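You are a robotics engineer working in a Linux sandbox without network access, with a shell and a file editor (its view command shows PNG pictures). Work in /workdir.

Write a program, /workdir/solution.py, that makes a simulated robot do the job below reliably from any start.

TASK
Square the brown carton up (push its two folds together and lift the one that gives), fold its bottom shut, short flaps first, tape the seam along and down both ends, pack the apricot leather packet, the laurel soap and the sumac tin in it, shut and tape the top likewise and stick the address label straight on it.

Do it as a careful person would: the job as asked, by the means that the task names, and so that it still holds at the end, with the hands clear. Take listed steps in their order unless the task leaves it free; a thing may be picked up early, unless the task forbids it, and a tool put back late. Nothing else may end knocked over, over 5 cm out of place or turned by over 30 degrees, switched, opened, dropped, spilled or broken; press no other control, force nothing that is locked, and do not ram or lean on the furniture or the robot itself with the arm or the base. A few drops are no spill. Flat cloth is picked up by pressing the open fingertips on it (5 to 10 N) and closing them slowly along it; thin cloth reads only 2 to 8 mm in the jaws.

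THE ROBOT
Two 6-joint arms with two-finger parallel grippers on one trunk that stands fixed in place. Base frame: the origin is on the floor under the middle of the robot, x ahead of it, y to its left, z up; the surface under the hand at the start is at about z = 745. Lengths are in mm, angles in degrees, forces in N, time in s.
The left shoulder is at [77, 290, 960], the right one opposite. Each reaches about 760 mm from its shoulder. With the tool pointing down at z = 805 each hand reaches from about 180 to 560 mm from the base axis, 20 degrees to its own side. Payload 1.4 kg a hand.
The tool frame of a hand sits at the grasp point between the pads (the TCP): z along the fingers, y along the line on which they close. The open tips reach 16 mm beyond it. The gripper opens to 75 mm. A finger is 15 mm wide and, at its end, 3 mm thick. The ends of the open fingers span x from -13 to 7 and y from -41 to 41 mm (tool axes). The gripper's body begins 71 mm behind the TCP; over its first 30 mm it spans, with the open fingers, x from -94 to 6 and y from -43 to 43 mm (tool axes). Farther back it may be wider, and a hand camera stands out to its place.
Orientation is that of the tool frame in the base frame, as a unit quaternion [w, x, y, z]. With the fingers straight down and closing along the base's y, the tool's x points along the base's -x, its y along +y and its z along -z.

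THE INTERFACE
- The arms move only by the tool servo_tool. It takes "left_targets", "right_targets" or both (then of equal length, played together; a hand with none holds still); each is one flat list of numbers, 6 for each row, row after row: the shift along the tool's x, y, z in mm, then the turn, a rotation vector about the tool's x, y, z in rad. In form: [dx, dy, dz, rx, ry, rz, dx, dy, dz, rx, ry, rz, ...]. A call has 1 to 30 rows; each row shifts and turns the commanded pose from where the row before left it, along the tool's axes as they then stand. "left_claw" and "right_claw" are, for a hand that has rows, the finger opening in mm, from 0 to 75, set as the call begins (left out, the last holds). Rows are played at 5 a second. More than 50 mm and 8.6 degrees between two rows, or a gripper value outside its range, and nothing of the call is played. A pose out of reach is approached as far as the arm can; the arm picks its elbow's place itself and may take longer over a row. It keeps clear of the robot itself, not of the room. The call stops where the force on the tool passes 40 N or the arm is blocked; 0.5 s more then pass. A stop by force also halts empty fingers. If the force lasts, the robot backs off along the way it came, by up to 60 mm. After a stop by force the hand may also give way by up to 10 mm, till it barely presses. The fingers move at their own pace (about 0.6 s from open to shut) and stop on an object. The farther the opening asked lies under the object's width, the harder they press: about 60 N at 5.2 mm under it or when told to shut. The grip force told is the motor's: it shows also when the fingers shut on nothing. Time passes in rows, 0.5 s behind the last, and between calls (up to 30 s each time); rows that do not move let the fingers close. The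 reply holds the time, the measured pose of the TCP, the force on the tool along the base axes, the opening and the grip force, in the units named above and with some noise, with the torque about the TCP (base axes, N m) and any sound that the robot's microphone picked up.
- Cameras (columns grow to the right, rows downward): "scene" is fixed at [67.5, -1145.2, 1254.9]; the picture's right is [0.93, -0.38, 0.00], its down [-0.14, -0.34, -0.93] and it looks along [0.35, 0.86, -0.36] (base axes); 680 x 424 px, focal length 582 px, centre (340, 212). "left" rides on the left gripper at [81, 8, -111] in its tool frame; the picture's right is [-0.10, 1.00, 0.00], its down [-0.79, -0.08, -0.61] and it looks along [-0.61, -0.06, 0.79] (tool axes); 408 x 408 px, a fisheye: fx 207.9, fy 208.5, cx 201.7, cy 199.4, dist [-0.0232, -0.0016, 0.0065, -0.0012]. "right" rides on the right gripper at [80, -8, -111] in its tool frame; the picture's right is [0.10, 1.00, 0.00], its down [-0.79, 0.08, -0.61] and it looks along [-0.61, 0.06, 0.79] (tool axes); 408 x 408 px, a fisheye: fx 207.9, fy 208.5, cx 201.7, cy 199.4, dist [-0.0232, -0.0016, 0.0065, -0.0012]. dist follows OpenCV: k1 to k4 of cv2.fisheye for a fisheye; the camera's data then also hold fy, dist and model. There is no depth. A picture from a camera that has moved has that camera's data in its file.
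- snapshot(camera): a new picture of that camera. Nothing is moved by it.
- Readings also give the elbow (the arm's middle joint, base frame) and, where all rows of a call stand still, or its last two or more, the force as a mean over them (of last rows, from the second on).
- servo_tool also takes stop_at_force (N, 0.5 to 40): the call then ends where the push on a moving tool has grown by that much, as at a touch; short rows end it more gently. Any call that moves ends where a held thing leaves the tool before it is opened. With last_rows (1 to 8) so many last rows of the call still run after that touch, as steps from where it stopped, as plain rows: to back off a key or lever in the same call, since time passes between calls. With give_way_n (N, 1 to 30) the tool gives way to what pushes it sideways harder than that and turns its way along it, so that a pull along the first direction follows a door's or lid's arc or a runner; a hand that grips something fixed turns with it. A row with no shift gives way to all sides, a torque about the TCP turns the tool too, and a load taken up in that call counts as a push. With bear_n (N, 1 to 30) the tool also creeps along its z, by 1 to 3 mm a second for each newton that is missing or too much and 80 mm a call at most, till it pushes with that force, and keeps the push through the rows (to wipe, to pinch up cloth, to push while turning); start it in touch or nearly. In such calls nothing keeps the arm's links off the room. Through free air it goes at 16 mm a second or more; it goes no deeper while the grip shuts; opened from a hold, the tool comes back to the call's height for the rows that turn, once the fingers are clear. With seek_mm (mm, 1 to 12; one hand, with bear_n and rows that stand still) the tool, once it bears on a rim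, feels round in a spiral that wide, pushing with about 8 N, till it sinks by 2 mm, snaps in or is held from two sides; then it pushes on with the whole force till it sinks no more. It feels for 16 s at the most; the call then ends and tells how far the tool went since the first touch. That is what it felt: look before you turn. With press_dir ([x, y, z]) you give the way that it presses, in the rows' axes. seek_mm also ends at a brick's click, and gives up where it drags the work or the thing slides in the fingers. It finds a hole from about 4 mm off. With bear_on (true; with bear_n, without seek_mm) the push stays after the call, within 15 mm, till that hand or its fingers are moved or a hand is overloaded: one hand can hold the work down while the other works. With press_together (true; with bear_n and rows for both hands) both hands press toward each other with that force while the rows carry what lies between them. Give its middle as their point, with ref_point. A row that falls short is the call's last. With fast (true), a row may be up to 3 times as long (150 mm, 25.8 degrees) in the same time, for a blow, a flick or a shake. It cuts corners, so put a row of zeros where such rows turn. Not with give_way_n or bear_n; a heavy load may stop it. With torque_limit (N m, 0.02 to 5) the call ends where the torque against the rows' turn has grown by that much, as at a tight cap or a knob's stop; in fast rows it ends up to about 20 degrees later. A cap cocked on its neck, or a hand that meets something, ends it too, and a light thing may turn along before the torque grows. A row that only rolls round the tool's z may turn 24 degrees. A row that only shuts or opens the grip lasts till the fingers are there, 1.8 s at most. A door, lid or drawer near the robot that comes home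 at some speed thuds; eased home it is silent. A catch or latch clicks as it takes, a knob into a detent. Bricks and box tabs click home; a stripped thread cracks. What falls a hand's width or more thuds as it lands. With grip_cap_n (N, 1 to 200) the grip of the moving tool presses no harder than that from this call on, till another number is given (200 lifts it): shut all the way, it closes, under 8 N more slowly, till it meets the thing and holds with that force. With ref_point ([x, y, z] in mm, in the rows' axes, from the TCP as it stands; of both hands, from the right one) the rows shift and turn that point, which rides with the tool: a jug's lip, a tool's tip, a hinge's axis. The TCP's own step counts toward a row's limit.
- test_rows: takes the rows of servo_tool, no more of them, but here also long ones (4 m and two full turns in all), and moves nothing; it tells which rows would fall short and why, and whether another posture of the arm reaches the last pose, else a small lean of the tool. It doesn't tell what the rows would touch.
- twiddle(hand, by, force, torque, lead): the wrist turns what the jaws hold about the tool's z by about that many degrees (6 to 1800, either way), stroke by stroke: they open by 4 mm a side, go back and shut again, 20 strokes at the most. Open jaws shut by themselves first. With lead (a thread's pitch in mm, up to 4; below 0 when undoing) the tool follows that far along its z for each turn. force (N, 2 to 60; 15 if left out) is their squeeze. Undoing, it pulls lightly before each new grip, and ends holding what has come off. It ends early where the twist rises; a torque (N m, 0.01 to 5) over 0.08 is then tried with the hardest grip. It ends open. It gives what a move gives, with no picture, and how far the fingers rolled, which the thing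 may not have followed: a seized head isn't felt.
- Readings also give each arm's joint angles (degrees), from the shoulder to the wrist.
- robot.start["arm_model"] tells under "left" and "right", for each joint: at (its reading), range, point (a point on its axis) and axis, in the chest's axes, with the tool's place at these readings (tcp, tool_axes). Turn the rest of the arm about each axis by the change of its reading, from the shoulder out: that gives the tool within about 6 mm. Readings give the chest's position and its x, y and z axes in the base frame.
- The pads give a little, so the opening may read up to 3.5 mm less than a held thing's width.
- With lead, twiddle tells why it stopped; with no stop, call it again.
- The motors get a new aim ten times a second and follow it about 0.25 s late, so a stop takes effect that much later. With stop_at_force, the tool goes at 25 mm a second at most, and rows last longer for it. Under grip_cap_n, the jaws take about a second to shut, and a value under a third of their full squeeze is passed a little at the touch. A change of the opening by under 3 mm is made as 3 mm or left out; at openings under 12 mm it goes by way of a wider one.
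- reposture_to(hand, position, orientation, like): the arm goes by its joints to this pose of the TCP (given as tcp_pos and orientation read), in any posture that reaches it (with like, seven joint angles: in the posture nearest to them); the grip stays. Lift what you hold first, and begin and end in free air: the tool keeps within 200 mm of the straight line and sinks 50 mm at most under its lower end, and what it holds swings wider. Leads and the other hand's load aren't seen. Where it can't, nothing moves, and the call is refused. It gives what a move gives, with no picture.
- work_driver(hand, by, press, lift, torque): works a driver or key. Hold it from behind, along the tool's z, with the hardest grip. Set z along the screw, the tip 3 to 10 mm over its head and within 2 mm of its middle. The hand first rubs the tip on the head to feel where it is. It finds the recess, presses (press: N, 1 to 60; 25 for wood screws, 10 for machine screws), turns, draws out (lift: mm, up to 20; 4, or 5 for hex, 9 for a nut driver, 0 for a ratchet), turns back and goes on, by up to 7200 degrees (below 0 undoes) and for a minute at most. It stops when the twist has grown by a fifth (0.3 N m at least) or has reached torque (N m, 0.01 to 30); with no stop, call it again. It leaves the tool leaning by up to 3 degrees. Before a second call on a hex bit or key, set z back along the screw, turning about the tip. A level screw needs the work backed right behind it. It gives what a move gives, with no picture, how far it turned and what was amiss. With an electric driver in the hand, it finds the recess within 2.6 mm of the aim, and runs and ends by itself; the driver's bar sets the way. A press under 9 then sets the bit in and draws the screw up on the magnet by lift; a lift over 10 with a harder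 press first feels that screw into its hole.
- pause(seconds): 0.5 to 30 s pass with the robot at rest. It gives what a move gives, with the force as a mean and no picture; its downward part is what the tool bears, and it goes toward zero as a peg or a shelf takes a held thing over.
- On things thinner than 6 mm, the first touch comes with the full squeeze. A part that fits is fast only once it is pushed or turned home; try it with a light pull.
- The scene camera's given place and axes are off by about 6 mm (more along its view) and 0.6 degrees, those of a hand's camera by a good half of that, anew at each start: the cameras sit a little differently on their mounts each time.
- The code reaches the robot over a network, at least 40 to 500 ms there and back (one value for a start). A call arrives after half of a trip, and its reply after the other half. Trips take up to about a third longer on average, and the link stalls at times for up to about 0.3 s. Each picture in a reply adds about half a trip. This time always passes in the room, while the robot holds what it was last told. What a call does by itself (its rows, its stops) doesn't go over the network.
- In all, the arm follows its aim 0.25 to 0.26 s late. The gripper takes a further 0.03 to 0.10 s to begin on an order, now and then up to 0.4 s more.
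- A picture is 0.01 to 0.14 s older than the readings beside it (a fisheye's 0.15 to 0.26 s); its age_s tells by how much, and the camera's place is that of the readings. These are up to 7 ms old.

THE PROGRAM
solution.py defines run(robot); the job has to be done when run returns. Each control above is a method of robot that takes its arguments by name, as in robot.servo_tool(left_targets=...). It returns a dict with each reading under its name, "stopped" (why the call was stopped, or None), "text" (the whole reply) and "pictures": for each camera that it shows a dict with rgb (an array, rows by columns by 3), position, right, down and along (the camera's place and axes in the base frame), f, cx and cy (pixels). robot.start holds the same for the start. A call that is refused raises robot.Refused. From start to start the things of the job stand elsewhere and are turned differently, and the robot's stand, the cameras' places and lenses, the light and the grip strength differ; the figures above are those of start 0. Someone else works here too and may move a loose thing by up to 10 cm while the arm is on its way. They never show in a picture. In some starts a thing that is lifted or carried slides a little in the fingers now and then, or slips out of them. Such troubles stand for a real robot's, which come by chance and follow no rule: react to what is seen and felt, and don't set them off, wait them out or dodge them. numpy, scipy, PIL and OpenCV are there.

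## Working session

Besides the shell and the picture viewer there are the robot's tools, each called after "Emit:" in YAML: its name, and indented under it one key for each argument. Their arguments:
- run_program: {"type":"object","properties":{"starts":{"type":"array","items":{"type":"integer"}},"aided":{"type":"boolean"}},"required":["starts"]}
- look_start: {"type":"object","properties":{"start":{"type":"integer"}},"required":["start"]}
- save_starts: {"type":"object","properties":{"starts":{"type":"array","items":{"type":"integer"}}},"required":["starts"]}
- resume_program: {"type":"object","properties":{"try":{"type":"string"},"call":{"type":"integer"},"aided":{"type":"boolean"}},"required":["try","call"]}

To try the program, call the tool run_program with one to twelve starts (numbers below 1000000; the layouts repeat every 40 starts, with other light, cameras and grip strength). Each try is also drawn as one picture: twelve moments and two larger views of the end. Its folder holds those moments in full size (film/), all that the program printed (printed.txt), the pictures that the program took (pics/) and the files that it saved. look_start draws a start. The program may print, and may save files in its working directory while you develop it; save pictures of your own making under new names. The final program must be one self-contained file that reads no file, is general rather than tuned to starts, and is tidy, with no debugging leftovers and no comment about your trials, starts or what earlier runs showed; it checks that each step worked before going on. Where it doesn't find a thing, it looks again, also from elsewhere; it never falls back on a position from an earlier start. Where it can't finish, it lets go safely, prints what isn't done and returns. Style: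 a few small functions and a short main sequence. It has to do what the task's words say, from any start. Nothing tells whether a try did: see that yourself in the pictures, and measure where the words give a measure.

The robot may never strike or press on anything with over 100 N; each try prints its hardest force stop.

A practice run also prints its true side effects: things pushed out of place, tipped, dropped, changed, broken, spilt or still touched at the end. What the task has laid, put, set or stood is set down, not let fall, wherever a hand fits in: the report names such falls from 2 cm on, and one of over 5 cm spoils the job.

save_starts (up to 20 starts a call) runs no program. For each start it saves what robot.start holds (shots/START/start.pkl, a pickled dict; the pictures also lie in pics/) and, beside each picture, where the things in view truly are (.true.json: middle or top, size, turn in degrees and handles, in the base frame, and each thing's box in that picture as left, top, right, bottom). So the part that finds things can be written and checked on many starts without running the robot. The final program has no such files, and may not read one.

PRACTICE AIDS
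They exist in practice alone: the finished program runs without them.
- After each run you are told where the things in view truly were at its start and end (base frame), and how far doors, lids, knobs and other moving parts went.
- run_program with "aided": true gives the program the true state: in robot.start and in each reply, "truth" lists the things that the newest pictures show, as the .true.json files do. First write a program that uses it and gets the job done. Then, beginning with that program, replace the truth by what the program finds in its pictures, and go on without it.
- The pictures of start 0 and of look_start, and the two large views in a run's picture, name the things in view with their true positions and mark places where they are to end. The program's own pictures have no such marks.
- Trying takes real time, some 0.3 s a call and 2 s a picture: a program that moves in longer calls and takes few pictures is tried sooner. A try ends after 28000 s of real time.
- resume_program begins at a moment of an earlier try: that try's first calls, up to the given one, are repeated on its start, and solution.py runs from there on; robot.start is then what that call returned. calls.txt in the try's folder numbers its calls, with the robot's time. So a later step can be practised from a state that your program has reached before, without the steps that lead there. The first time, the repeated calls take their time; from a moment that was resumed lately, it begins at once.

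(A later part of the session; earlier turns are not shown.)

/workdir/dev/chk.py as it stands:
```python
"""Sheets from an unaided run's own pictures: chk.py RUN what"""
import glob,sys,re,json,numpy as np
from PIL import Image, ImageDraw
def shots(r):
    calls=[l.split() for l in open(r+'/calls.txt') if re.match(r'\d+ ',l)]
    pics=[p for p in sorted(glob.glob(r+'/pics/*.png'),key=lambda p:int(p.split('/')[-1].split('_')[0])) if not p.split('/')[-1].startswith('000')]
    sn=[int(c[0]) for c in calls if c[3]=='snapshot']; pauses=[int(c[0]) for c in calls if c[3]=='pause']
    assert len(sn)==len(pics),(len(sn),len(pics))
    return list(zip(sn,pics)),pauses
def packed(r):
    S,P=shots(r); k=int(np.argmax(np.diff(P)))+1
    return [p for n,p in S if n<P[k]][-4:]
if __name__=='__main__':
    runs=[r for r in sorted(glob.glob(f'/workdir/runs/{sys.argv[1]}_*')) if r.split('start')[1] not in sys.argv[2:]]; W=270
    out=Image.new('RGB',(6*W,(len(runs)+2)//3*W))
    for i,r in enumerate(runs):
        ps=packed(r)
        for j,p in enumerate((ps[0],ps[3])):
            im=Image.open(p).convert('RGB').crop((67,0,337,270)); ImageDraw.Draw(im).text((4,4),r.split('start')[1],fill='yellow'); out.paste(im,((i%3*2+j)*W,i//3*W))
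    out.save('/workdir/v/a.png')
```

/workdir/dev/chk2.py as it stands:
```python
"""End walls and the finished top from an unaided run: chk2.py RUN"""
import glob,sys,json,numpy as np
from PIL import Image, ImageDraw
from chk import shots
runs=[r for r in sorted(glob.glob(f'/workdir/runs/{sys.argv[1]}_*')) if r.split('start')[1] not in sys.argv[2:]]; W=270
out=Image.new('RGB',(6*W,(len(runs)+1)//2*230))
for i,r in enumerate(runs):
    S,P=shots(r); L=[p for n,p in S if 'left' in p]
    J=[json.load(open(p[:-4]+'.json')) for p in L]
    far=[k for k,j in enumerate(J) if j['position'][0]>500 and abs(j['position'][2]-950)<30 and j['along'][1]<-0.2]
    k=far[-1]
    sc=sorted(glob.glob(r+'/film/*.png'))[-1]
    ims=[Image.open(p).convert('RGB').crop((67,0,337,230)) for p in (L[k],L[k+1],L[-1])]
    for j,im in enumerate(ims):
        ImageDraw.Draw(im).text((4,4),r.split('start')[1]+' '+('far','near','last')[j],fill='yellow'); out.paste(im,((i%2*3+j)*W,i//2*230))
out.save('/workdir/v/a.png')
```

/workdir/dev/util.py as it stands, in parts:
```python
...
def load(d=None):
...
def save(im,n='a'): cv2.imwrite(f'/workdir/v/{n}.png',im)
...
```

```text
truly, at the start (base frame, mm): brown carton middle [450.0, -47.0, 747.0], turned -82.0 degrees; apricot leather packet middle [489.0, 293.0, 760.0], turned -98.0 degrees; brown carton inside top [400.0, -54.0, 823.0], turned -82.0 degrees; laurel soap middle [362.0, -362.0, 766.0], turned -88.0 degrees; sumac tin middle [462.0, -364.0, 763.0], turned -92.0 degrees; address label middle [625.0, 275.0, 825.0], turned -98.0 degrees; brown carton back bottom flap middle [377.0, -209.0, 756.0], turned to 0.0 degrees (shut 90.0, open 0.0); brown carton right bottom flap middle [386.0, -243.0, 749.0], turned to -0.0 degrees (shut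 90.0, open 0.0); brown carton front bottom flap middle [357.0, -60.0, 747.0], turned to 0.0 degrees (shut 90.0, open 0.0); brown carton left bottom flap middle [356.0, -25.0, 753.0], turned to 0.0 degrees (shut 90.0, open 0.0); brown carton back wall middle [470.0, -196.0, 756.0], turned to 178.0 degrees (shut 90.0, open 0.0); brown carton right wall middle [475.0, -231.0, 749.0], turned to 2.0 degrees (shut 90.0, open 0.0); balcony door left sash middle [589.0, 541.0, 1107.0], slid to 0.0 (shut 0.0, open 600.0); brown carton left wall middle [445.0, -12.0, 753.0], turned to 2.0 degrees (shut 90.0, open 0.0); brown carton back top flap middle [563.0, -183.0, 756.0], turned to 0.0 degrees (shut 90.0, open 0.0); brown carton right top flap middle [564.0, -218.0, 749.0], turned to -0.0 degrees (shut 90.0, open 0.0)
truly, at the end (base frame, mm): brown carton middle [471.0, -136.0, 802.0], turned -167.0 degrees; address label middle [448.0, -27.0, 861.0], turned -72.0 degrees; red tape gun middle [416.0, -492.0, 779.0], turned -3.0 degrees; tape gun tray middle [423.0, -448.0, 751.0], turned -93.0 degrees; balcony door left sash middle [589.0, 541.0, 1107.0], slid to 0.0 (shut 0.0, open 600.0); brown carton front top flap middle [462.0, -99.0, 858.0], turned to 90.5 degrees (shut 90.0, open 0.0); label tray middle [583.0, 280.0, 751.0], turned -98.0 degrees; brown carton right top flap middle [378.0, -77.0, 851.0], turned to 95.2 degrees (shut 90.0, open 0.0); brown carton right wall middle [341.0, -87.0, 802.0], turned to 87.5 degrees (shut 90.0, open 0.0); label feeder middle [658.0, 270.0, 787.0], turned -98.0 degrees; brown carton back top flap middle [439.0, -25.0, 858.0], turned to 90.4 degrees (shut 90.0, open 0.0); brown carton left top flap middle [523.0, -47.0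, 848.0], turned to 99.4 degrees (shut 90.0, open 0.0); brown carton back wall middle [430.0, 12.0, 802.0], turned to 92.5 degrees (shut 90.0, open 0.0); brown carton left wall middle [559.0, -37.0, 802.0], turned to 87.5 degrees (shut 90.0, open 0.0)
truly, parts that move: brown carton back bottom flap turns from 90 (shut) to 0 (open) degrees: 0 at the start, -59.3 to 90.5 on the way, 90 at the end; brown carton right bottom flap turns from 90 (shut) to 0 (open) degrees: -0 at the start, -0.1 to 158.9 on the way, 89.7 at the end; brown carton front bottom flap turns from 90 (shut) to 0 (open) degrees: 0 at the start, 0 to 90.4 on the way, 90 at the end; brown carton left bottom flap turns from 90 (shut) to 0 (open) degrees: 0 at the start, 0 to 153.5 on the way, 89.7 at the end; brown carton back wall turns from 90 (shut) to 0 (open) degrees: 178 at the start, 45 to 178 on the way, 92.5 at the end; brown carton right wall turns from 90 (shut) to 0 (open) degrees: 2 at the start, 2 to 135 on the way, 87.5 at the end; balcony door left sash slides from 0 (shut) to 600 (open) mm: 0 at the start, 0 to 0 on the way, 0 at the end; brown carton left wall turns from 90 (shut) to 0 (open) degrees: 2 at the start, 2 to 135 on the way, 87.5 at the end
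Done.

start 1206: the program ran to its end; ended at 2116 s after 812 calls; force stops 0; side effects: none; picture: runs/103_start1206/film.png
truly, at the start (base frame, mm): brown carton middle [375.0, -68.0, 747.0], turned -107.0 degrees; apricot leather packet middle [455.0, 277.0, 760.0], turned -80.0 degrees; brown carton inside top [328.0, -54.0, 823.0], turned -107.0 degrees; laurel soap middle [295.0, -411.0, 766.0], turned -86.0 degrees; sumac tin middle [395.0, -409.0, 763.0], turned -90.0 degrees; address label middle [591.0, 300.0, 825.0], turned -80.0 degrees; brown carton back wall middle [332.0, -211.0, 756.0], turned to 178.0 degrees (shut 90.0, open 0.0); brown carton right wall middle [322.0, -245.0, 749.0], turned to 2.0 degrees (shut 90.0, open 0.0); brown carton back bottom flap middle [242.0, -185.0, 756.0], turned to 0.0 degrees (shut 90.0, open 0.0); brown carton right bottom flap middle [236.0, -219.0, 749.0], turned to -0.0 degrees (shut 90.0, open 0.0); brown carton back top flap middle [422.0, -238.0, 756.0], turned to 0.0 degrees (shut 90.0, open 0.0); brown carton right top flap middle [408.0, -271.0, 749.0], turned to -0.0 degrees (shut 90.0, open 0.0); balcony door left sash middle [539.0, 541.0, 1107.0], slid to 0.0 (shut 0.0, open 600.0); brown carton front bottom flap middle [285.0, -41.0, 747.0], turned to 0.0 degrees (shut 90.0, open 0.0); brown carton front top flap middle [465.0, -95.0, 747.0], turned to 0.0 degrees (shut 90.0, open 0.0); brown carton left wall middle [385.0, -34.0, 753.0], turned to 2.0 degrees (shut 90.0, open 0.0)
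truly, at the end (base frame, mm): brown carton middle [436.0, -136.0, 802.0], turned -163.0 degrees; address label middle [401.0, -29.0, 860.0], turned -73.0 degrees; balcony door left sash middle [539.0, 541.0, 1107.0], slid to 0.0 (shut 0.0, open 600.0); red tape gun middle [360.0, -541.0, 779.0], turned -1.0 degrees; tape gun tray middle [367.0, -495.0, 751.0], turned -91.0 degrees; brown carton front top flap middle [425.0, -100.0, 858.0], turned to 90.4 degrees (shut 90.0, open 0.0); label tray middle [549.0, 293.0, 751.0], turned -80.0 degrees; brown carton right top flap middle [339.0, -83.0, 851.0], turned to 94.8 degrees (shut 90.0, open 0.0); label feeder middle [624.0, 306.0, 787.0], turned -80.0 degrees; brown carton right wall middle [303.0, -95.0, 802.0], turned to 87.5 degrees (shut 90.0, open 0.0); brown carton back top flap middle [397.0, -28.0, 858.0], turned to 90.4 degrees (shut 90.0, open 0.0); brown carton left top flap middle [482.0, -44.0, 849.0], turned to 97.5 degrees (shut 90.0, open 0.0); brown carton back wall middle [386.0, 9.0, 802.0], turned to 92.5 degrees (shut 90.0, open 0.0); brown carton left wall middle [518.0, -32.0, 802.0], turned to 87.5 degrees (shut 90.0, open 0.0); carton leaflet middle [725.0, -142.0, 878.0], turned -79.0 degrees
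truly, parts that move: brown carton back wall turns from 90 (shut) to 0 (open) degrees: 178 at the start, 45 to 178 on the way, 92.5 at the end; brown carton right wall turns from 90 (shut) to 0 (open) degrees: 2 at the start, 2 to 135 on the way, 87.5 at the end; brown carton back bottom flap turns from 90 (shut) to 0 (open) degrees: 0 at the start, -60.8 to 90.5 on the way, 90 at the end; brown carton right bottom flap turns from 90 (shut) to 0 (open) degrees: -0 at the start, -0 to 160.4 on the way, 89.7 at the end; brown carton back top flap turns from 90 (shut) to 0 (open) degrees: 0 at the start, -7.7 to 90.4 on the way, 90.4 at the end; brown carton right top flap turns from 90 (shut) to 0 (open) degrees: -0 at the start, -0 to 155.9 on the way, 94.8 at the end; balcony door left sash slides from 0 (shut) to 600 (open) mm: 0 at the start, 0 to 0 on the way, 0 at the end; brown carton front bottom flap turns from 90 (shut) to 0 (open) degrees: 0 at the start, 0 to 90.4 on the way, 90 at the end
what the right hand held has slipped out
Done.

start 1231: the program ran to its end; ended at 1918 s after 767 calls; force stops 0; side effects: none; picture: runs/103_start1231/film.png
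truly, at the start (base frame, mm): apricot leather packet middle [342.0, 209.0, 760.0], turned -15.0 degrees; brown carton inside top [407.0, -6.0, 823.0], turned -97.0 degrees; laurel soap middle [383.0, -315.0, 766.0], turned -93.0 degrees; sumac tin middle [482.0, -325.0, 763.0], turned -97.0 degrees; address label middle [379.0, 342.0, 825.0], turned -15.0 degrees; brown carton back bottom flap middle [346.0, -150.0, 756.0], turned to 0.0 degrees (shut 90.0, open 0.0); brown carton right bottom flap middle [346.0, -185.0, 749.0], turned to -0.0 degrees (shut 90.0, open 0.0); brown carton left bottom flap middle [371.0, 34.0, 753.0], turned to 0.0 degrees (shut 90.0, open 0.0); brown carton back wall middle [439.0, -161.0, 756.0], turned to 178.0 degrees (shut 90.0, open 0.0); brown carton right wall middle [435.0, -196.0, 749.0], turned to 2.0 degrees (shut 90.0, open 0.0); label tray middle [367.0, 300.0, 751.0], turned -15.0 degrees; brown carton front bottom flap middle [363.0, -1.0, 747.0], turned to 0.0 degrees (shut 90.0, open 0.0); brown carton left wall middle [461.0, 23.0, 753.0], turned to 2.0 degrees (shut 90.0, open 0.0); label feeder middle [387.0, 373.0, 787.0], turned -15.0 degrees; brown carton back top flap middle [532.0, -171.0, 756.0], turned to 0.0 degrees (shut 90.0, open 0.0); brown carton right top flap middle [524.0, -206.0, 749.0], turned to -0.0 degrees (shut 90.0, open 0.0)
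truly, at the end (base frame, mm): brown carton middle [471.0, -138.0, 802.0], turned -162.0 degrees; address label middle [431.0, -34.0, 861.0], turned -67.0 degrees; label feeder middle [387.0, 373.0, 787.0], turned -15.0 degrees; red tape gun middle [429.0, -446.0, 779.0], turned -8.0 degrees; label tray middle [367.0, 300.0, 751.0], turned -15.0 degrees; tape gun tray middle [437.0, -405.0, 751.0], turned -97.0 degrees; balcony door left sash middle [589.0, 541.0, 1107.0], slid to 0.0 (shut 0.0, open 600.0); brown carton front top flap middle [459.0, -102.0, 858.0], turned to 90.3 degrees (shut 90.0, open 0.0); brown carton right top flap middle [373.0, -89.0, 850.0], turned to 96.7 degrees (shut 90.0, open 0.0); brown carton right wall middle [338.0, -102.0, 802.0], turned to 87.4 degrees (shut 90.0, open 0.0); brown carton back top flap middle [428.0, -31.0, 858.0], turned to 90.5 degrees (shut 90.0, open 0.0); brown carton left top flap middle [514.0, -45.0, 852.0], turned to 93.7 degrees (shut 90.0, open 0.0); brown carton back wall middle [416.0, 5.0, 802.0], turned to 92.6 degrees (shut 90.0, open 0.0); brown carton left wall middle [550.0, -31.0, 802.0], turned to 87.4 degrees (shut 90.0, open 0.0); carton leaflet middle [754.0, -203.0, 878.0], turned -93.0 degrees
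truly, parts that move: brown carton back bottom flap turns from 90 (shut) to 0 (open) degrees: 0 at the start, -60 to 90.5 on the way, 90 at the end; brown carton right bottom flap turns from 90 (shut) to 0 (open) degrees: -0 at the start, -0.1 to 162.8 on the way, 89.7 at the end; brown carton left bottom flap turns from 90 (shut) to 0 (open) degrees: 0 at the start, 0 to 158.8 on the way, 89.7 at the end; brown carton back wall turns from 90 (shut) to 0 (open) degrees: 178 at the start, 45 to 178 on the way, 92.6 at the end; brown carton right wall turns from 90 (shut) to 0 (open) degrees: 2 at the start, 2 to 135 on the way, 87.4 at the end; brown carton front bottom flap turns from 90 (shut) to 0 (open) degrees: 0 at the start, 0 to 90.5 on the way, 90 at the end; brown carton left wall turns from 90 (shut) to 0 (open) degrees: 2 at the start, 2 to 135 on the way, 87.4 at the end; brown carton back top flap turns from 90 (shut) to 0 (open) degrees: 0 at the start, -7.6 to 90.5 on the way, 90.5 at the end
Done.
```

```bash
cd /workdir; python3 dev/chk.py 103 && cp v/a.png v/b.png && cd dev && python3 chk2.py 103; cat /workdir/src/k_label.py
```

```text
# ---------------------------------------------------------------- the label

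SHEET = [lying(0, 0, 0, 62, 100, 0)]
# The pinches that let the left hand lay the label along the seam: the hand's angle to the label's length, and its roll.
PINCHES = [(-65, -90), (80, 90), (-80, -90), (-45, -90), (65, 90), (95, 90), (-40, 90), (-20, -90), (0, -90),
           (110, 90), (-92, -90), (122, 90), (-101, -90)]


def dipped(T, angle):
    """The pose of a level hand, one finger above the other, with its fingers pointing down by the angle."""
    return tip(at(T, [-1, 0, 16]), turn(np.cross(UP, T[:3, 2]), angle) @ T[:3, :3])


def take_label(bot):
    """Pinches the corner of the label's free end and peels it off."""
    def ways():
        for dip, (about, roll) in itertools.product((15, 25, 35, 45, 55), PINCHES):
            corner = [np.clip(about / 3, -14, 14), np.interp(abs(about), [20, 45], [-34, -38]), 0]
            grip = dipped(tip(at(L, corner), L[:3, :3] @ hand(90 + about, 90, roll)), dip)
            way_in = unit(L[:3, 1] * 1.5 + grip[:3, 2] * [1, 1, 0] * (abs(about) < 100))
            yield [shifted(grip, -32 * way_in), grip, shifted(grip, L[:3, :3] @ [0, -25, 65])]

    bot.go("right", REST)
    see(bot, "left", "label")
    L = bot.known["label"] @ pose([0, 0, 78])
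    bot.grip("left", 48)
    bot.room["label"] = [block(L @ pose([0, 37, -36]), 120, 110, 75)]
    before, grip, after = bot.choose("left", ways(), enough=8)
    dbg("grip", (inv(L) @ grip)[:3, 2].round(2))
    bot.go("left", before)
    bot.settle("left", before)
    bot.move(left=grip, speed=30, hold=2)
    snap(bot, "in", ("left",))
    if np.linalg.norm(error(bot.arm["left"])) > 9:
        raise Trouble("the fingers do not get round the label")
    bot.grip("left", 0, 6)
    bot.move(left=after, speed=25)
    held = bot.known["held"] = inv(tip(at(grip, [-1, 0, 16]), axes(grip[:3, 2] * [1, 1, 0], grip[:3, 0]))) @ L
    bot.arm["left"].carry("label", load=[(*at(held, [x, y, 0]), 18) for x in (-17, 17) for y in (-35, 0, 35)])
    snap(bot, "peeled", ("left",))


def whiteness(views, T):
    """How much of a label at T looks white in the best of the views."""
    plans = [plan_view([view], T, range(-24, 25, 4), range(-40, 41, 4)) for view in views]
    return colours(np.array(plans))["white"].mean((1, 2)).max()


def lay_label(bot):
    """Holds the label over the left flap, sees with the other camera how it lies, and lowers it square to the seam."""
    def hands(dip):
        B = bot.known["box"]
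        T = max((B @ pose([0, 39, 60], rz(about)) @ inv(held) for about in (90, -90)),
                key=lambda T: T[:3, 2] @ B[:3, :2] @ [0.4, -1])
        rise = 80 * rz(heading(T[:3, 2])) @ [1 - np.cos(np.radians(dip)), 0, np.sin(np.radians(dip))]
        return [shifted(dipped(T, dip), by) for by in (rise + 30 * UP, rise, 12 * UP)]

    left, held = bot.arm["left"], bot.known["held"]
    load, left.load = left.load, []
    way = bot.choose("left", map(hands, (16, 22, 30, 10)), enough=5, least=-5)
    dip = np.degrees(np.arcsin(-way[0][2, 2]))
    left.load = load
    bot.go("left", way[0])
    left.load = []
    bot.settle("left", way[0])
    views = [peek(bot, "right", at(bot.known["box"], [0, 20, 60]), 230, rolls) for rolls in ((50, 30), (-50, -30))]
    B = locate(views, bot.known["box"], faces(np.eye(4), SHUT, SHUT, bot.known["corner"]))[0]
    note_box(bot, B, SHUT)
    seen = locate(views, left.true() @ held, SHEET, (6, 6, 5, 6))[0]
    dbg("dip", dip, "white", whiteness(views, seen))
    if whiteness(views, seen) < 0.3:
        left.carry()
        raise Trouble("the label is not in the hand")
    off = inv(left.true() @ held) @ seen
    held = held @ pose([off[0, 3], 0, 0], rz(heading(off[:3, 0])))
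    way = hands(dip)
    bot.settle("left", way[0])
    bot.move(left=way[1], speed=25, hold=1)
    bot.move(left=shifted(way[2], -12 * UP), speed=15, hold=2)
    snap(bot, "down", ("right",))
    return at(inv(B), at(way[2], [-1, 0, 16]))


def on_label(bot, x, z, turns=(20, 20, -20)):
    B = bot.known["box"]
    return tip(at(B, [x, 39, z]), B[:3, :3] @ hand(*turns), x=4)


def hand_over(bot, x):
    """Presses the label down at its free end, and takes the left hand off the other."""
    left, right = bot.arm["left"], bot.arm["right"]
    bot.grip("right", 0)
    above, down = bot.choose("right", ([on_label(bot, x, z, (bearing, tilt, roll)) for z in (100, 60)]
                                       for tilt in (20, 32, 44) for bearing in (20, 55, 90) for roll in (0, -45, 45)),
                             ("carton",), enough=25)
    bot.go("right", above)
    right.carry(contact=(4, 0, 16))
    bot.move(right=down, speed=30)
    bot.move(right=down, right_push=-6 * UP, hold=2)
    bot.grip("left", 10)
    left.carry()
    out = left.goal[:3, 3] - 35 * unit(left.goal[:3, 2] * [1, 1, 0])
    ways = ([pose(out, rz(swing) @ left.goal[:3, :3])] for swing in (0, 12, -12, 24))
    bot.move(left=bot.choose("left", ways, ("carton",), enough=5, least=-50), speed=20)
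    snap(bot, "out", ("scene", "right"))
    bot.move(right=down, right_push=0 * UP, hold=1)
    bot.move(right=above, speed=40)
    bot.move(left=bot.choose("left", ([shifted(left.goal, [x, 0, 25])] for x in (0, -15, -30)), enough=3, least=-50))


def smooth_label(bot, x):
    """Strokes the label flat from the end that is stuck."""
    way = np.sign(x)
    bot.meet(REST, on_label(bot, x, 95), (None, 36))
    bot.move(right=on_label(bot, x, 60), speed=30)
    bot.move(right=on_label(bot, x, 59), right_push=-6 * UP, hold=1)
    for width, xs in ((36, (-48,)), (50, (48,)), (14, (-48, 48))):
        bot.move(right=[on_label(bot, x * way, 59) for x in xs], right_claw=width, speed=35)
    bot.move(right=on_label(bot, 48 * way, 62), right_push=0 * UP, hold=1)
    bot.move(right=on_label(bot, 48 * way, 110))
    bot.arm["right"].carry()


def see_label(bot):
    """Where the label sticks, in the carton's frame, or None."""
    views, B = see_box(bot), bot.known["box"]
    L = locate(views, B @ pose([0, 39, 59], rz(90)), SHEET, (8, 8, 5, 1))[0]
    dbg("label", at(inv(B), L[:3, 3]), heading((inv(B) @ L)[:3, 0]), whiteness(views, L))
    return inv(B) @ L if whiteness(views, L) > 0.45 else None


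def stick_label(bot):
    if bot.arm["left"].thing == "label" or not bot.tries or see_label(bot) is None:
        if bot.arm["left"].thing != "label":
            take_label(bot)
        bot.known["free end"] = -30 * np.sign(lay_label(bot)[0])
        hand_over(bot, bot.known["free end"])
    smooth_label(bot, bot.known["free end"])
    L = see_label(bot)
    if L is None:
        raise Trouble("the label is not on the carton")
    if abs(wrap(heading(L[:3, 1]), 180)) > 8:
        print("Not done: the label does not sit straight")
```

View /workdir/v/b.png

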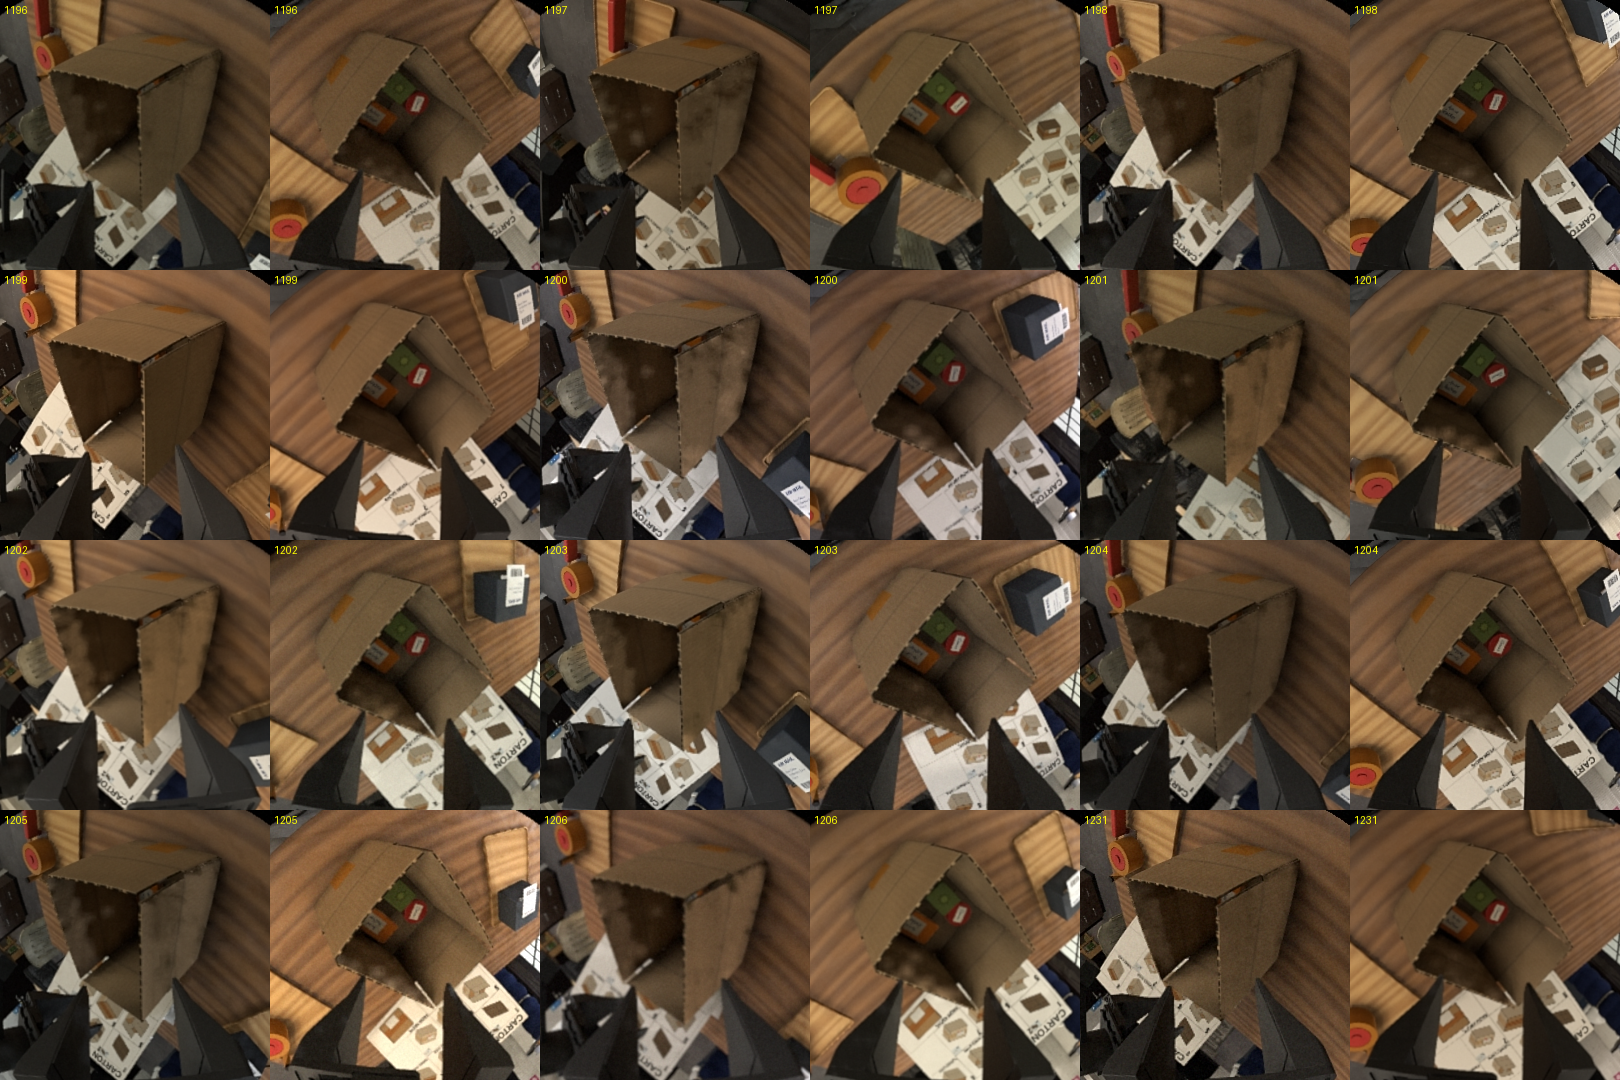

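View /workdir/v/a.png

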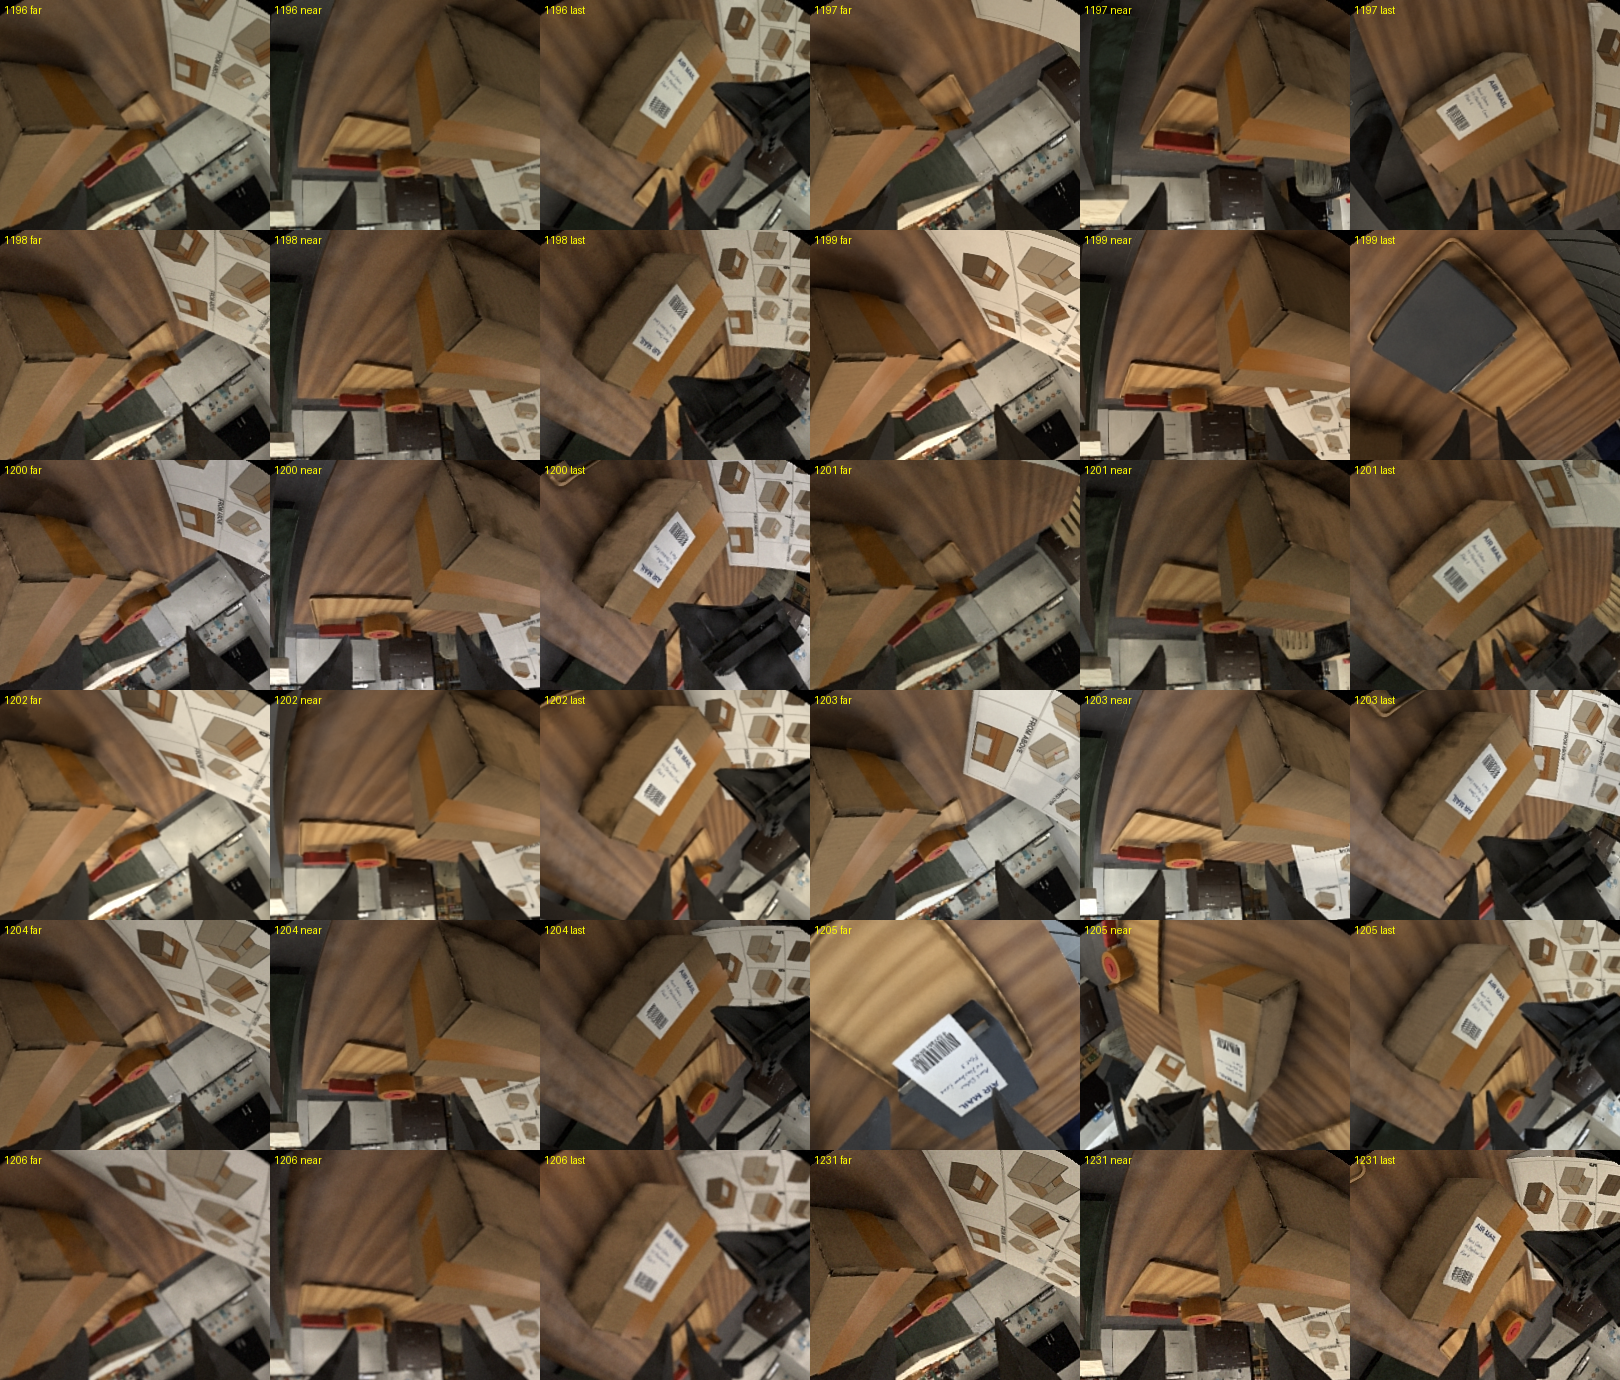

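```bash
cd /workdir; ls runs/103_start1205 runs/103_start1205/film | head -40
```

```text
runs/103_start1205:
calls.txt
film
film.png
pics
printed.txt
solution.py

runs/103_start1205/film:
00_0s.png
01_42s.png
02_130s.png
03_189s.png
04_262s.png
05_430s.png
06_631s.png
07_972s.png
08_1136s.png
09_1335s.png
10_1663s.png
11_1878s.png
```

```bash
cd /workdir/dev && cat > chk3.py <<'EOF'
import glob,json,numpy as np
from PIL import Image, ImageDraw
from chk import shots
def left(r):
    S,P=shots(r); L=[p for n,p in S if 'left' in p]
    J=[json.load(open(p[:-4]+'.json')) for p in L]
    far=[k for k,j in enumerate(J) if j['position'][0]>500 and abs(j['position'][2]-950)<30 and j['along'][1]<-0.2]
    return L,far
ims=[]
L,far=left('/workdir/runs/103_start1205'); ims+=[L[far[-2]],L[far[-2]+1],L[-2],L[-1]]
L,far=left('/workdir/runs/100_start1187'); ims+=[L[far[-2]],L[far[-2]+1]]
L,far=left('/workdir/runs/103_start1231'); ims+=[L[-2],L[-1]]
L,far=left('/workdir/runs/103_start1199'); ims+=L[-6:-2]
out=Image.new('RGB',(4*408,3*408))
for i,p in enumerate(ims):
    im=Image.open(p).convert('RGB').crop((67,0,337,270)).resize((408,408),Image.LANCZOS); ImageDraw.Draw(im).text((4,4),p.split('start')[1],fill='yellow'); out.paste(im,(i%4*408,i//4*408))
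out.save('/workdir/v/a.png')
EOF
python3 chk3.py; cat ../runs/103_start1205/printed.txt | tail -3; tail -45 ../runs/103_start1205/calls.txt | cut -c1-100
```

```text
Done.
705 1770.4 s servo_tool
706 1773.8 s servo_tool
707 1775.5 s servo_tool
708 1778.3 s servo_tool
709 1780.5 s servo_tool
710 1781.8 s servo_tool
711 1783.8 s servo_tool
712 1786.3 s servo_tool
713 1787.4 s servo_tool
714 1789.2 s servo_tool
715 1790.1 s servo_tool
716 1794.1 s servo_tool
717 1799.5 s servo_tool
718 1801.0 s servo_tool
719 1804.5 s servo_tool
720 1806.5 s servo_tool
721 1807.7 s servo_tool
722 1810.9 s servo_tool
723 1814.5 s servo_tool
724 1820.9 s servo_tool
725 1822.0 s servo_tool
726 1823.2 s servo_tool
727 1826.4 s servo_tool
728 1826.6 s snapshot
729 1831.8 s servo_tool
730 1832.0 s snapshot
731 1836.9 s servo_tool
732 1840.7 s servo_tool
733 1840.9 s snapshot
734 1846.2 s servo_tool
735 1846.5 s snapshot
736 1849.8 s servo_tool
737 1853.9 s servo_tool
738 1854.1 s snapshot
739 1859.4 s servo_tool
740 1859.7 s snapshot
741 1861.7 s servo_tool
742 1865.5 s servo_tool
743 1866.5 s servo_tool
744 1868.2 s servo_tool
745 1871.9 s servo_tool
746 1874.7 s servo_tool
747 1876.0 s servo_tool
748 1877.0 s servo_tool
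749 1877.9 s servo_tool
```

View /workdir/v/a.png

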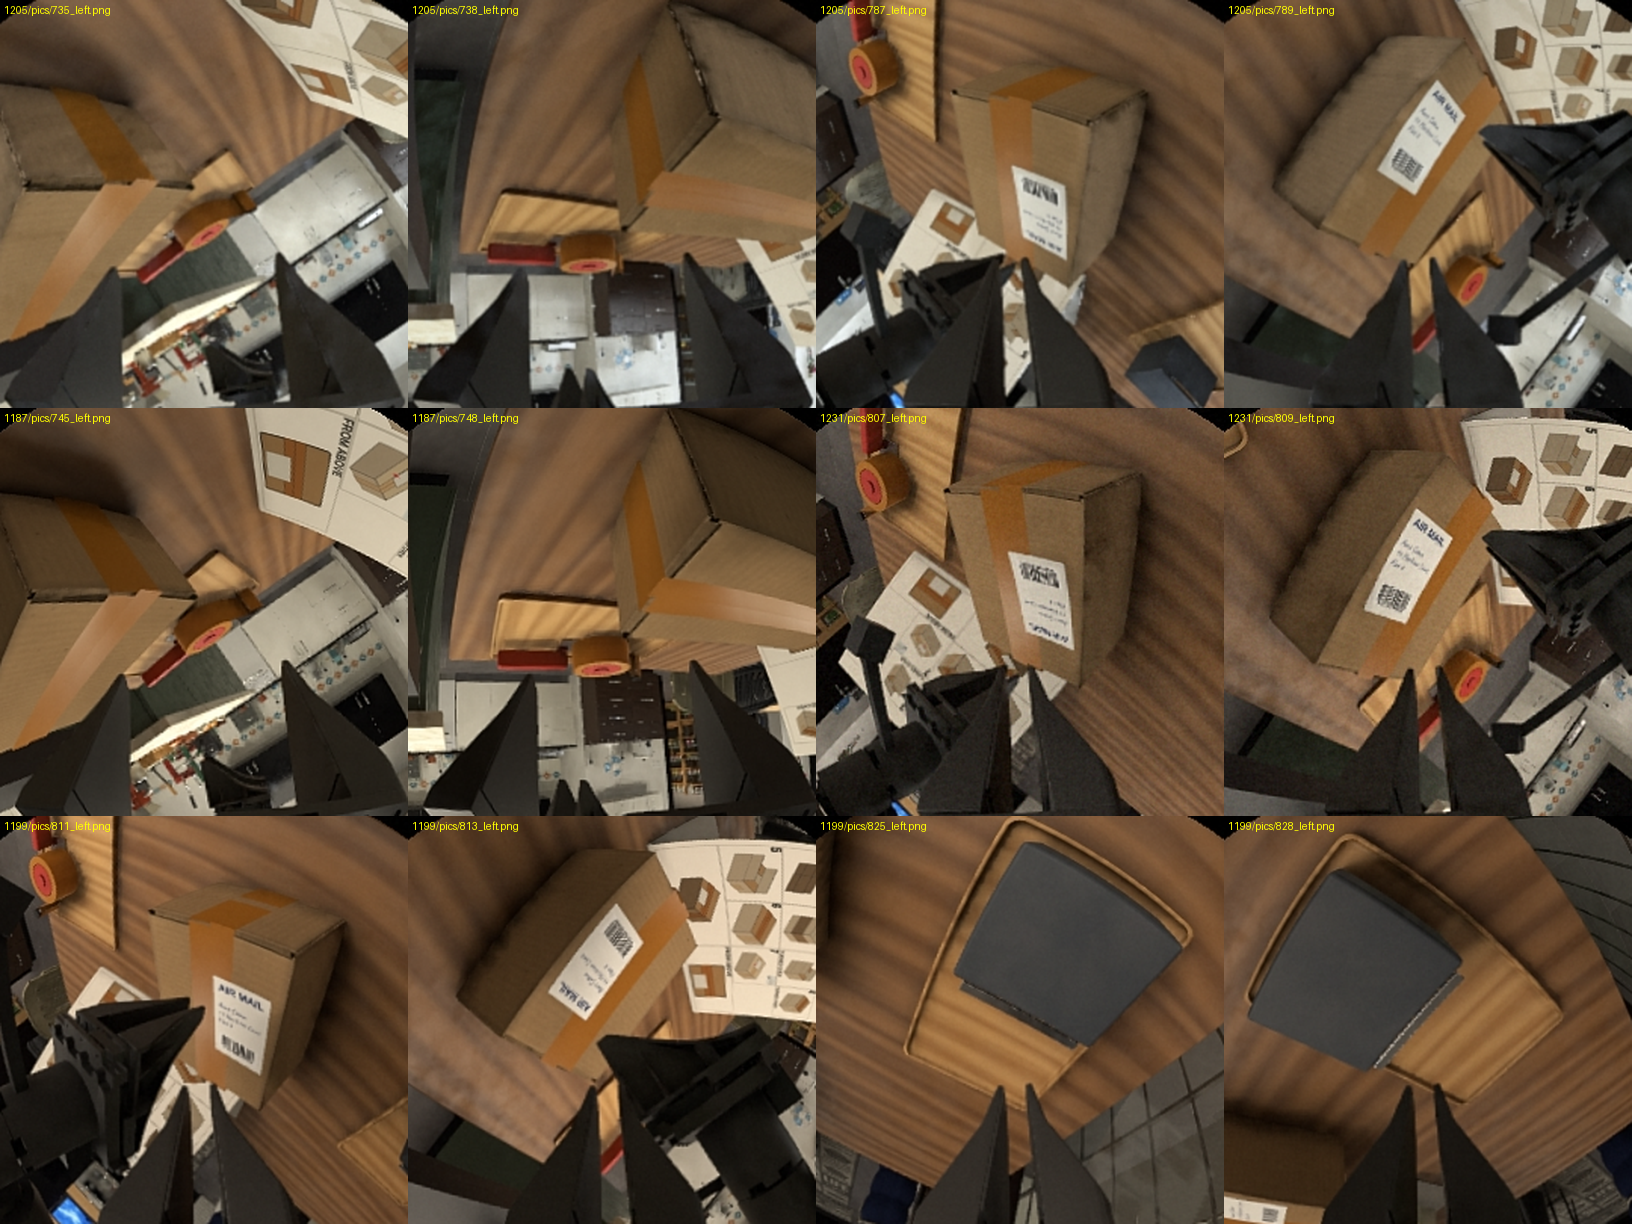

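```bash
cd /workdir/dev && cat > chk4.py <<'EOF'
"""Plan views of the stuck label: chk4.py RUN..."""
import glob,json,sys,numpy as np,cv2
from PIL import Image, ImageDraw
runs=[r for a in sys.argv[1:] for r in sorted(glob.glob(f'/workdir/runs/{a}*'))]
W=200; out=Image.new('RGB',(8*W,(len(runs)+7)//8*W))
for i,r in enumerate(runs):
    L=sorted(glob.glob(r+'/pics/*_left.png'),key=lambda p:int(p.split('/')[-1].split('_')[0]))
    J=[json.load(open(p[:-4]+'.json')) for p in L]
    k=[k for k,j in enumerate(J) if j['position'][2]>1000 and j['along'][1]<-0.3][-1]
    im=Image.open(L[k]).convert('RGB').crop((145,40,245,140)).resize((W,W),Image.LANCZOS)
    ImageDraw.Draw(im).text((4,4),r.split('start')[1],fill='yellow'); out.paste(im,(i%8*W,i//8*W))
out.save('/workdir/v/a.png')
EOF
python3 chk4.py 092 099 100 103; cat ../runs/103_start1205/pics/789_left.json | cut -c1-600; grep -h "^.*grip \[\|dip \|label \[" ../runs/09[58]_*/dev.txt | cut -c1-120 | head -80
```

```text
{"position": [311.8, 160.9, 1056.2], "right": [0.6746, -0.2423, 0.6973], "down": [-0.7337, -0.3236, 0.5974], "along": [0.0809, -0.9147, -0.396], "f": 207.9, "cx": 201.7, "cy": 199.4, "fy": 208.5, "dist": [-0.0232, -0.0016, 0.0065, -0.0012], "model": "fisheye", "age_s": 0.173}
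label [392.6 263.  746.2] 135.0 1.14 0.61
grip [-0.7 -0.1 -0.7]
dip 16.0 white 0.76732063
label [-2.9 40.8 58.5] 91.11348181243588 0.83450544
grip [-77.  -27.5  28. ] [ 1. -0.  0.] 50.666150143319726
grip [-86.9 -27.5  25.4] [-0.9 -0.   0.5] 30.388642896175746
label [670.6 424.3 740.7] -95.0 1.03 0.56
grip [ 0.3  0.9 -0.3]
dip 21.999999999999996 white 0.65926874
label [-2.  38.9 58.2] 94.28454956845906 0.91584605
grip [-86.9 -27.5  25.4] [-0.9 -0.   0.5] 29.85537433906164
grip [-77.  -27.5  28. ] [ 1. -0.  0.] 50.68799218562238
grip [-77.  -27.5  28. ] [ 1. -0.  0.] 42.48580641248566
grip [-92.4 -27.5  26.7] [-0.9 -0.   0.3] 24.498279780285458
label [447.3 234.6 745.3] -107.0 1.06 0.58
grip [ 0.6  0.7 -0.4]
dip 15.999999999999995 white 0.66112393
label [-2.2 39.2 58.6] 89.43014690286289 0.85998327
label [620.4 287.9 743.3] -96.0 1.07 0.52
grip [ 0.3  0.9 -0.3]
dip 22.0 white 0.6075719
label [ 4.4 33.6 59.2] 96.07561248206453 0.85305274
grip [-77.  -27.5  28. ] [ 1. -0.  0.] 39.76585320219411
grip [-92.4 -27.5  26.7] [-0.9  0.   0.3] 31.10365988042102
label [287.9 323.3 747.1] 85.0 1.11 0.62
grip [ 0.9 -0.  -0.4]
dip 15.999999999999995 white 0.7253722
label [-2.4 39.  59.1] 88.16192462829923 0.8545043
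grip [-92.4 -27.5  26.7] [-0.9  0.   0.3] 26.340477405486837
grip [-77.  -27.5  28. ] [ 1. -0.  0.] 29.557672440093796
grip [-77.  -27.5  28. ] [ 1. -0.  0.] 48.572361107943436
grip [-77.  -27.5  28. ] [ 1. -0.  0.] 52.94376892272125
grip [-86.9 -27.5  25.4] [-0.9 -0.   0.5] 24.53323671134239
label [671.1 425.3 739.5] -95.0 1.02 0.57
grip [ 0.3  0.9 -0.3]
dip 22.000000000000004 white 0.75120336
label [-2.7 41.3 59.1] 92.50722098539576 0.95729214
grip [-86.9 -27.5  25.4] [-0.9 -0.   0.5] 43.29885627928205
grip [-77.  -27.5  28. ] [ 1. -0.  0.] 47.020371372227004
label [376.3 332.6 748.3] -6.0 1.15 0.61
grip [ 0.7  0.7 -0.3]
dip 16.000000000000004 white 0.7256741
label [-3.8 40.  60.5] 90.5590858467834 0.9040341
grip [-77.  -27.5  28. ] [ 1. -0.  0.] 65.5944658215085
grip [-92.4 -27.5  26.7] [-0.9  0.   0.3] 25.25997083091721
label [397.9 547.  744.9] 98.0 1.14 0.61
grip [ 1.  -0.  -0.3]
dip 16.000000000000004 white 0.7785104
label [-12.2  39.1  58. ] 88.17953141880062 0.9420193
grip [-92.4 -27.5  26.7] [-0.9  0.   0.3] 26.85049711562509
grip [-77.  -27.5  28. ] [ 1. -0. -0.] 65.59829323127653
grip [-77.  -27.5  28. ] [ 1. -0.  0.] 65.59889934828685
label [520.4 270.5 744.8] -155.0 1.14 0.58
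grip [-0.9  0.2 -0.4]
dip 16.000000000000004 white 0.8411209
label [-4.1 37.9 58.4] 90.93416527960753 0.9036136
label [495.5 227.2 743.8] -177.0 1.07 0.63
grip [-0.9  0.2 -0.4]
dip 16.0 white 0.88456035
label [-5.7 39.6 58.4] 90.4135039710262 0.95429987
```

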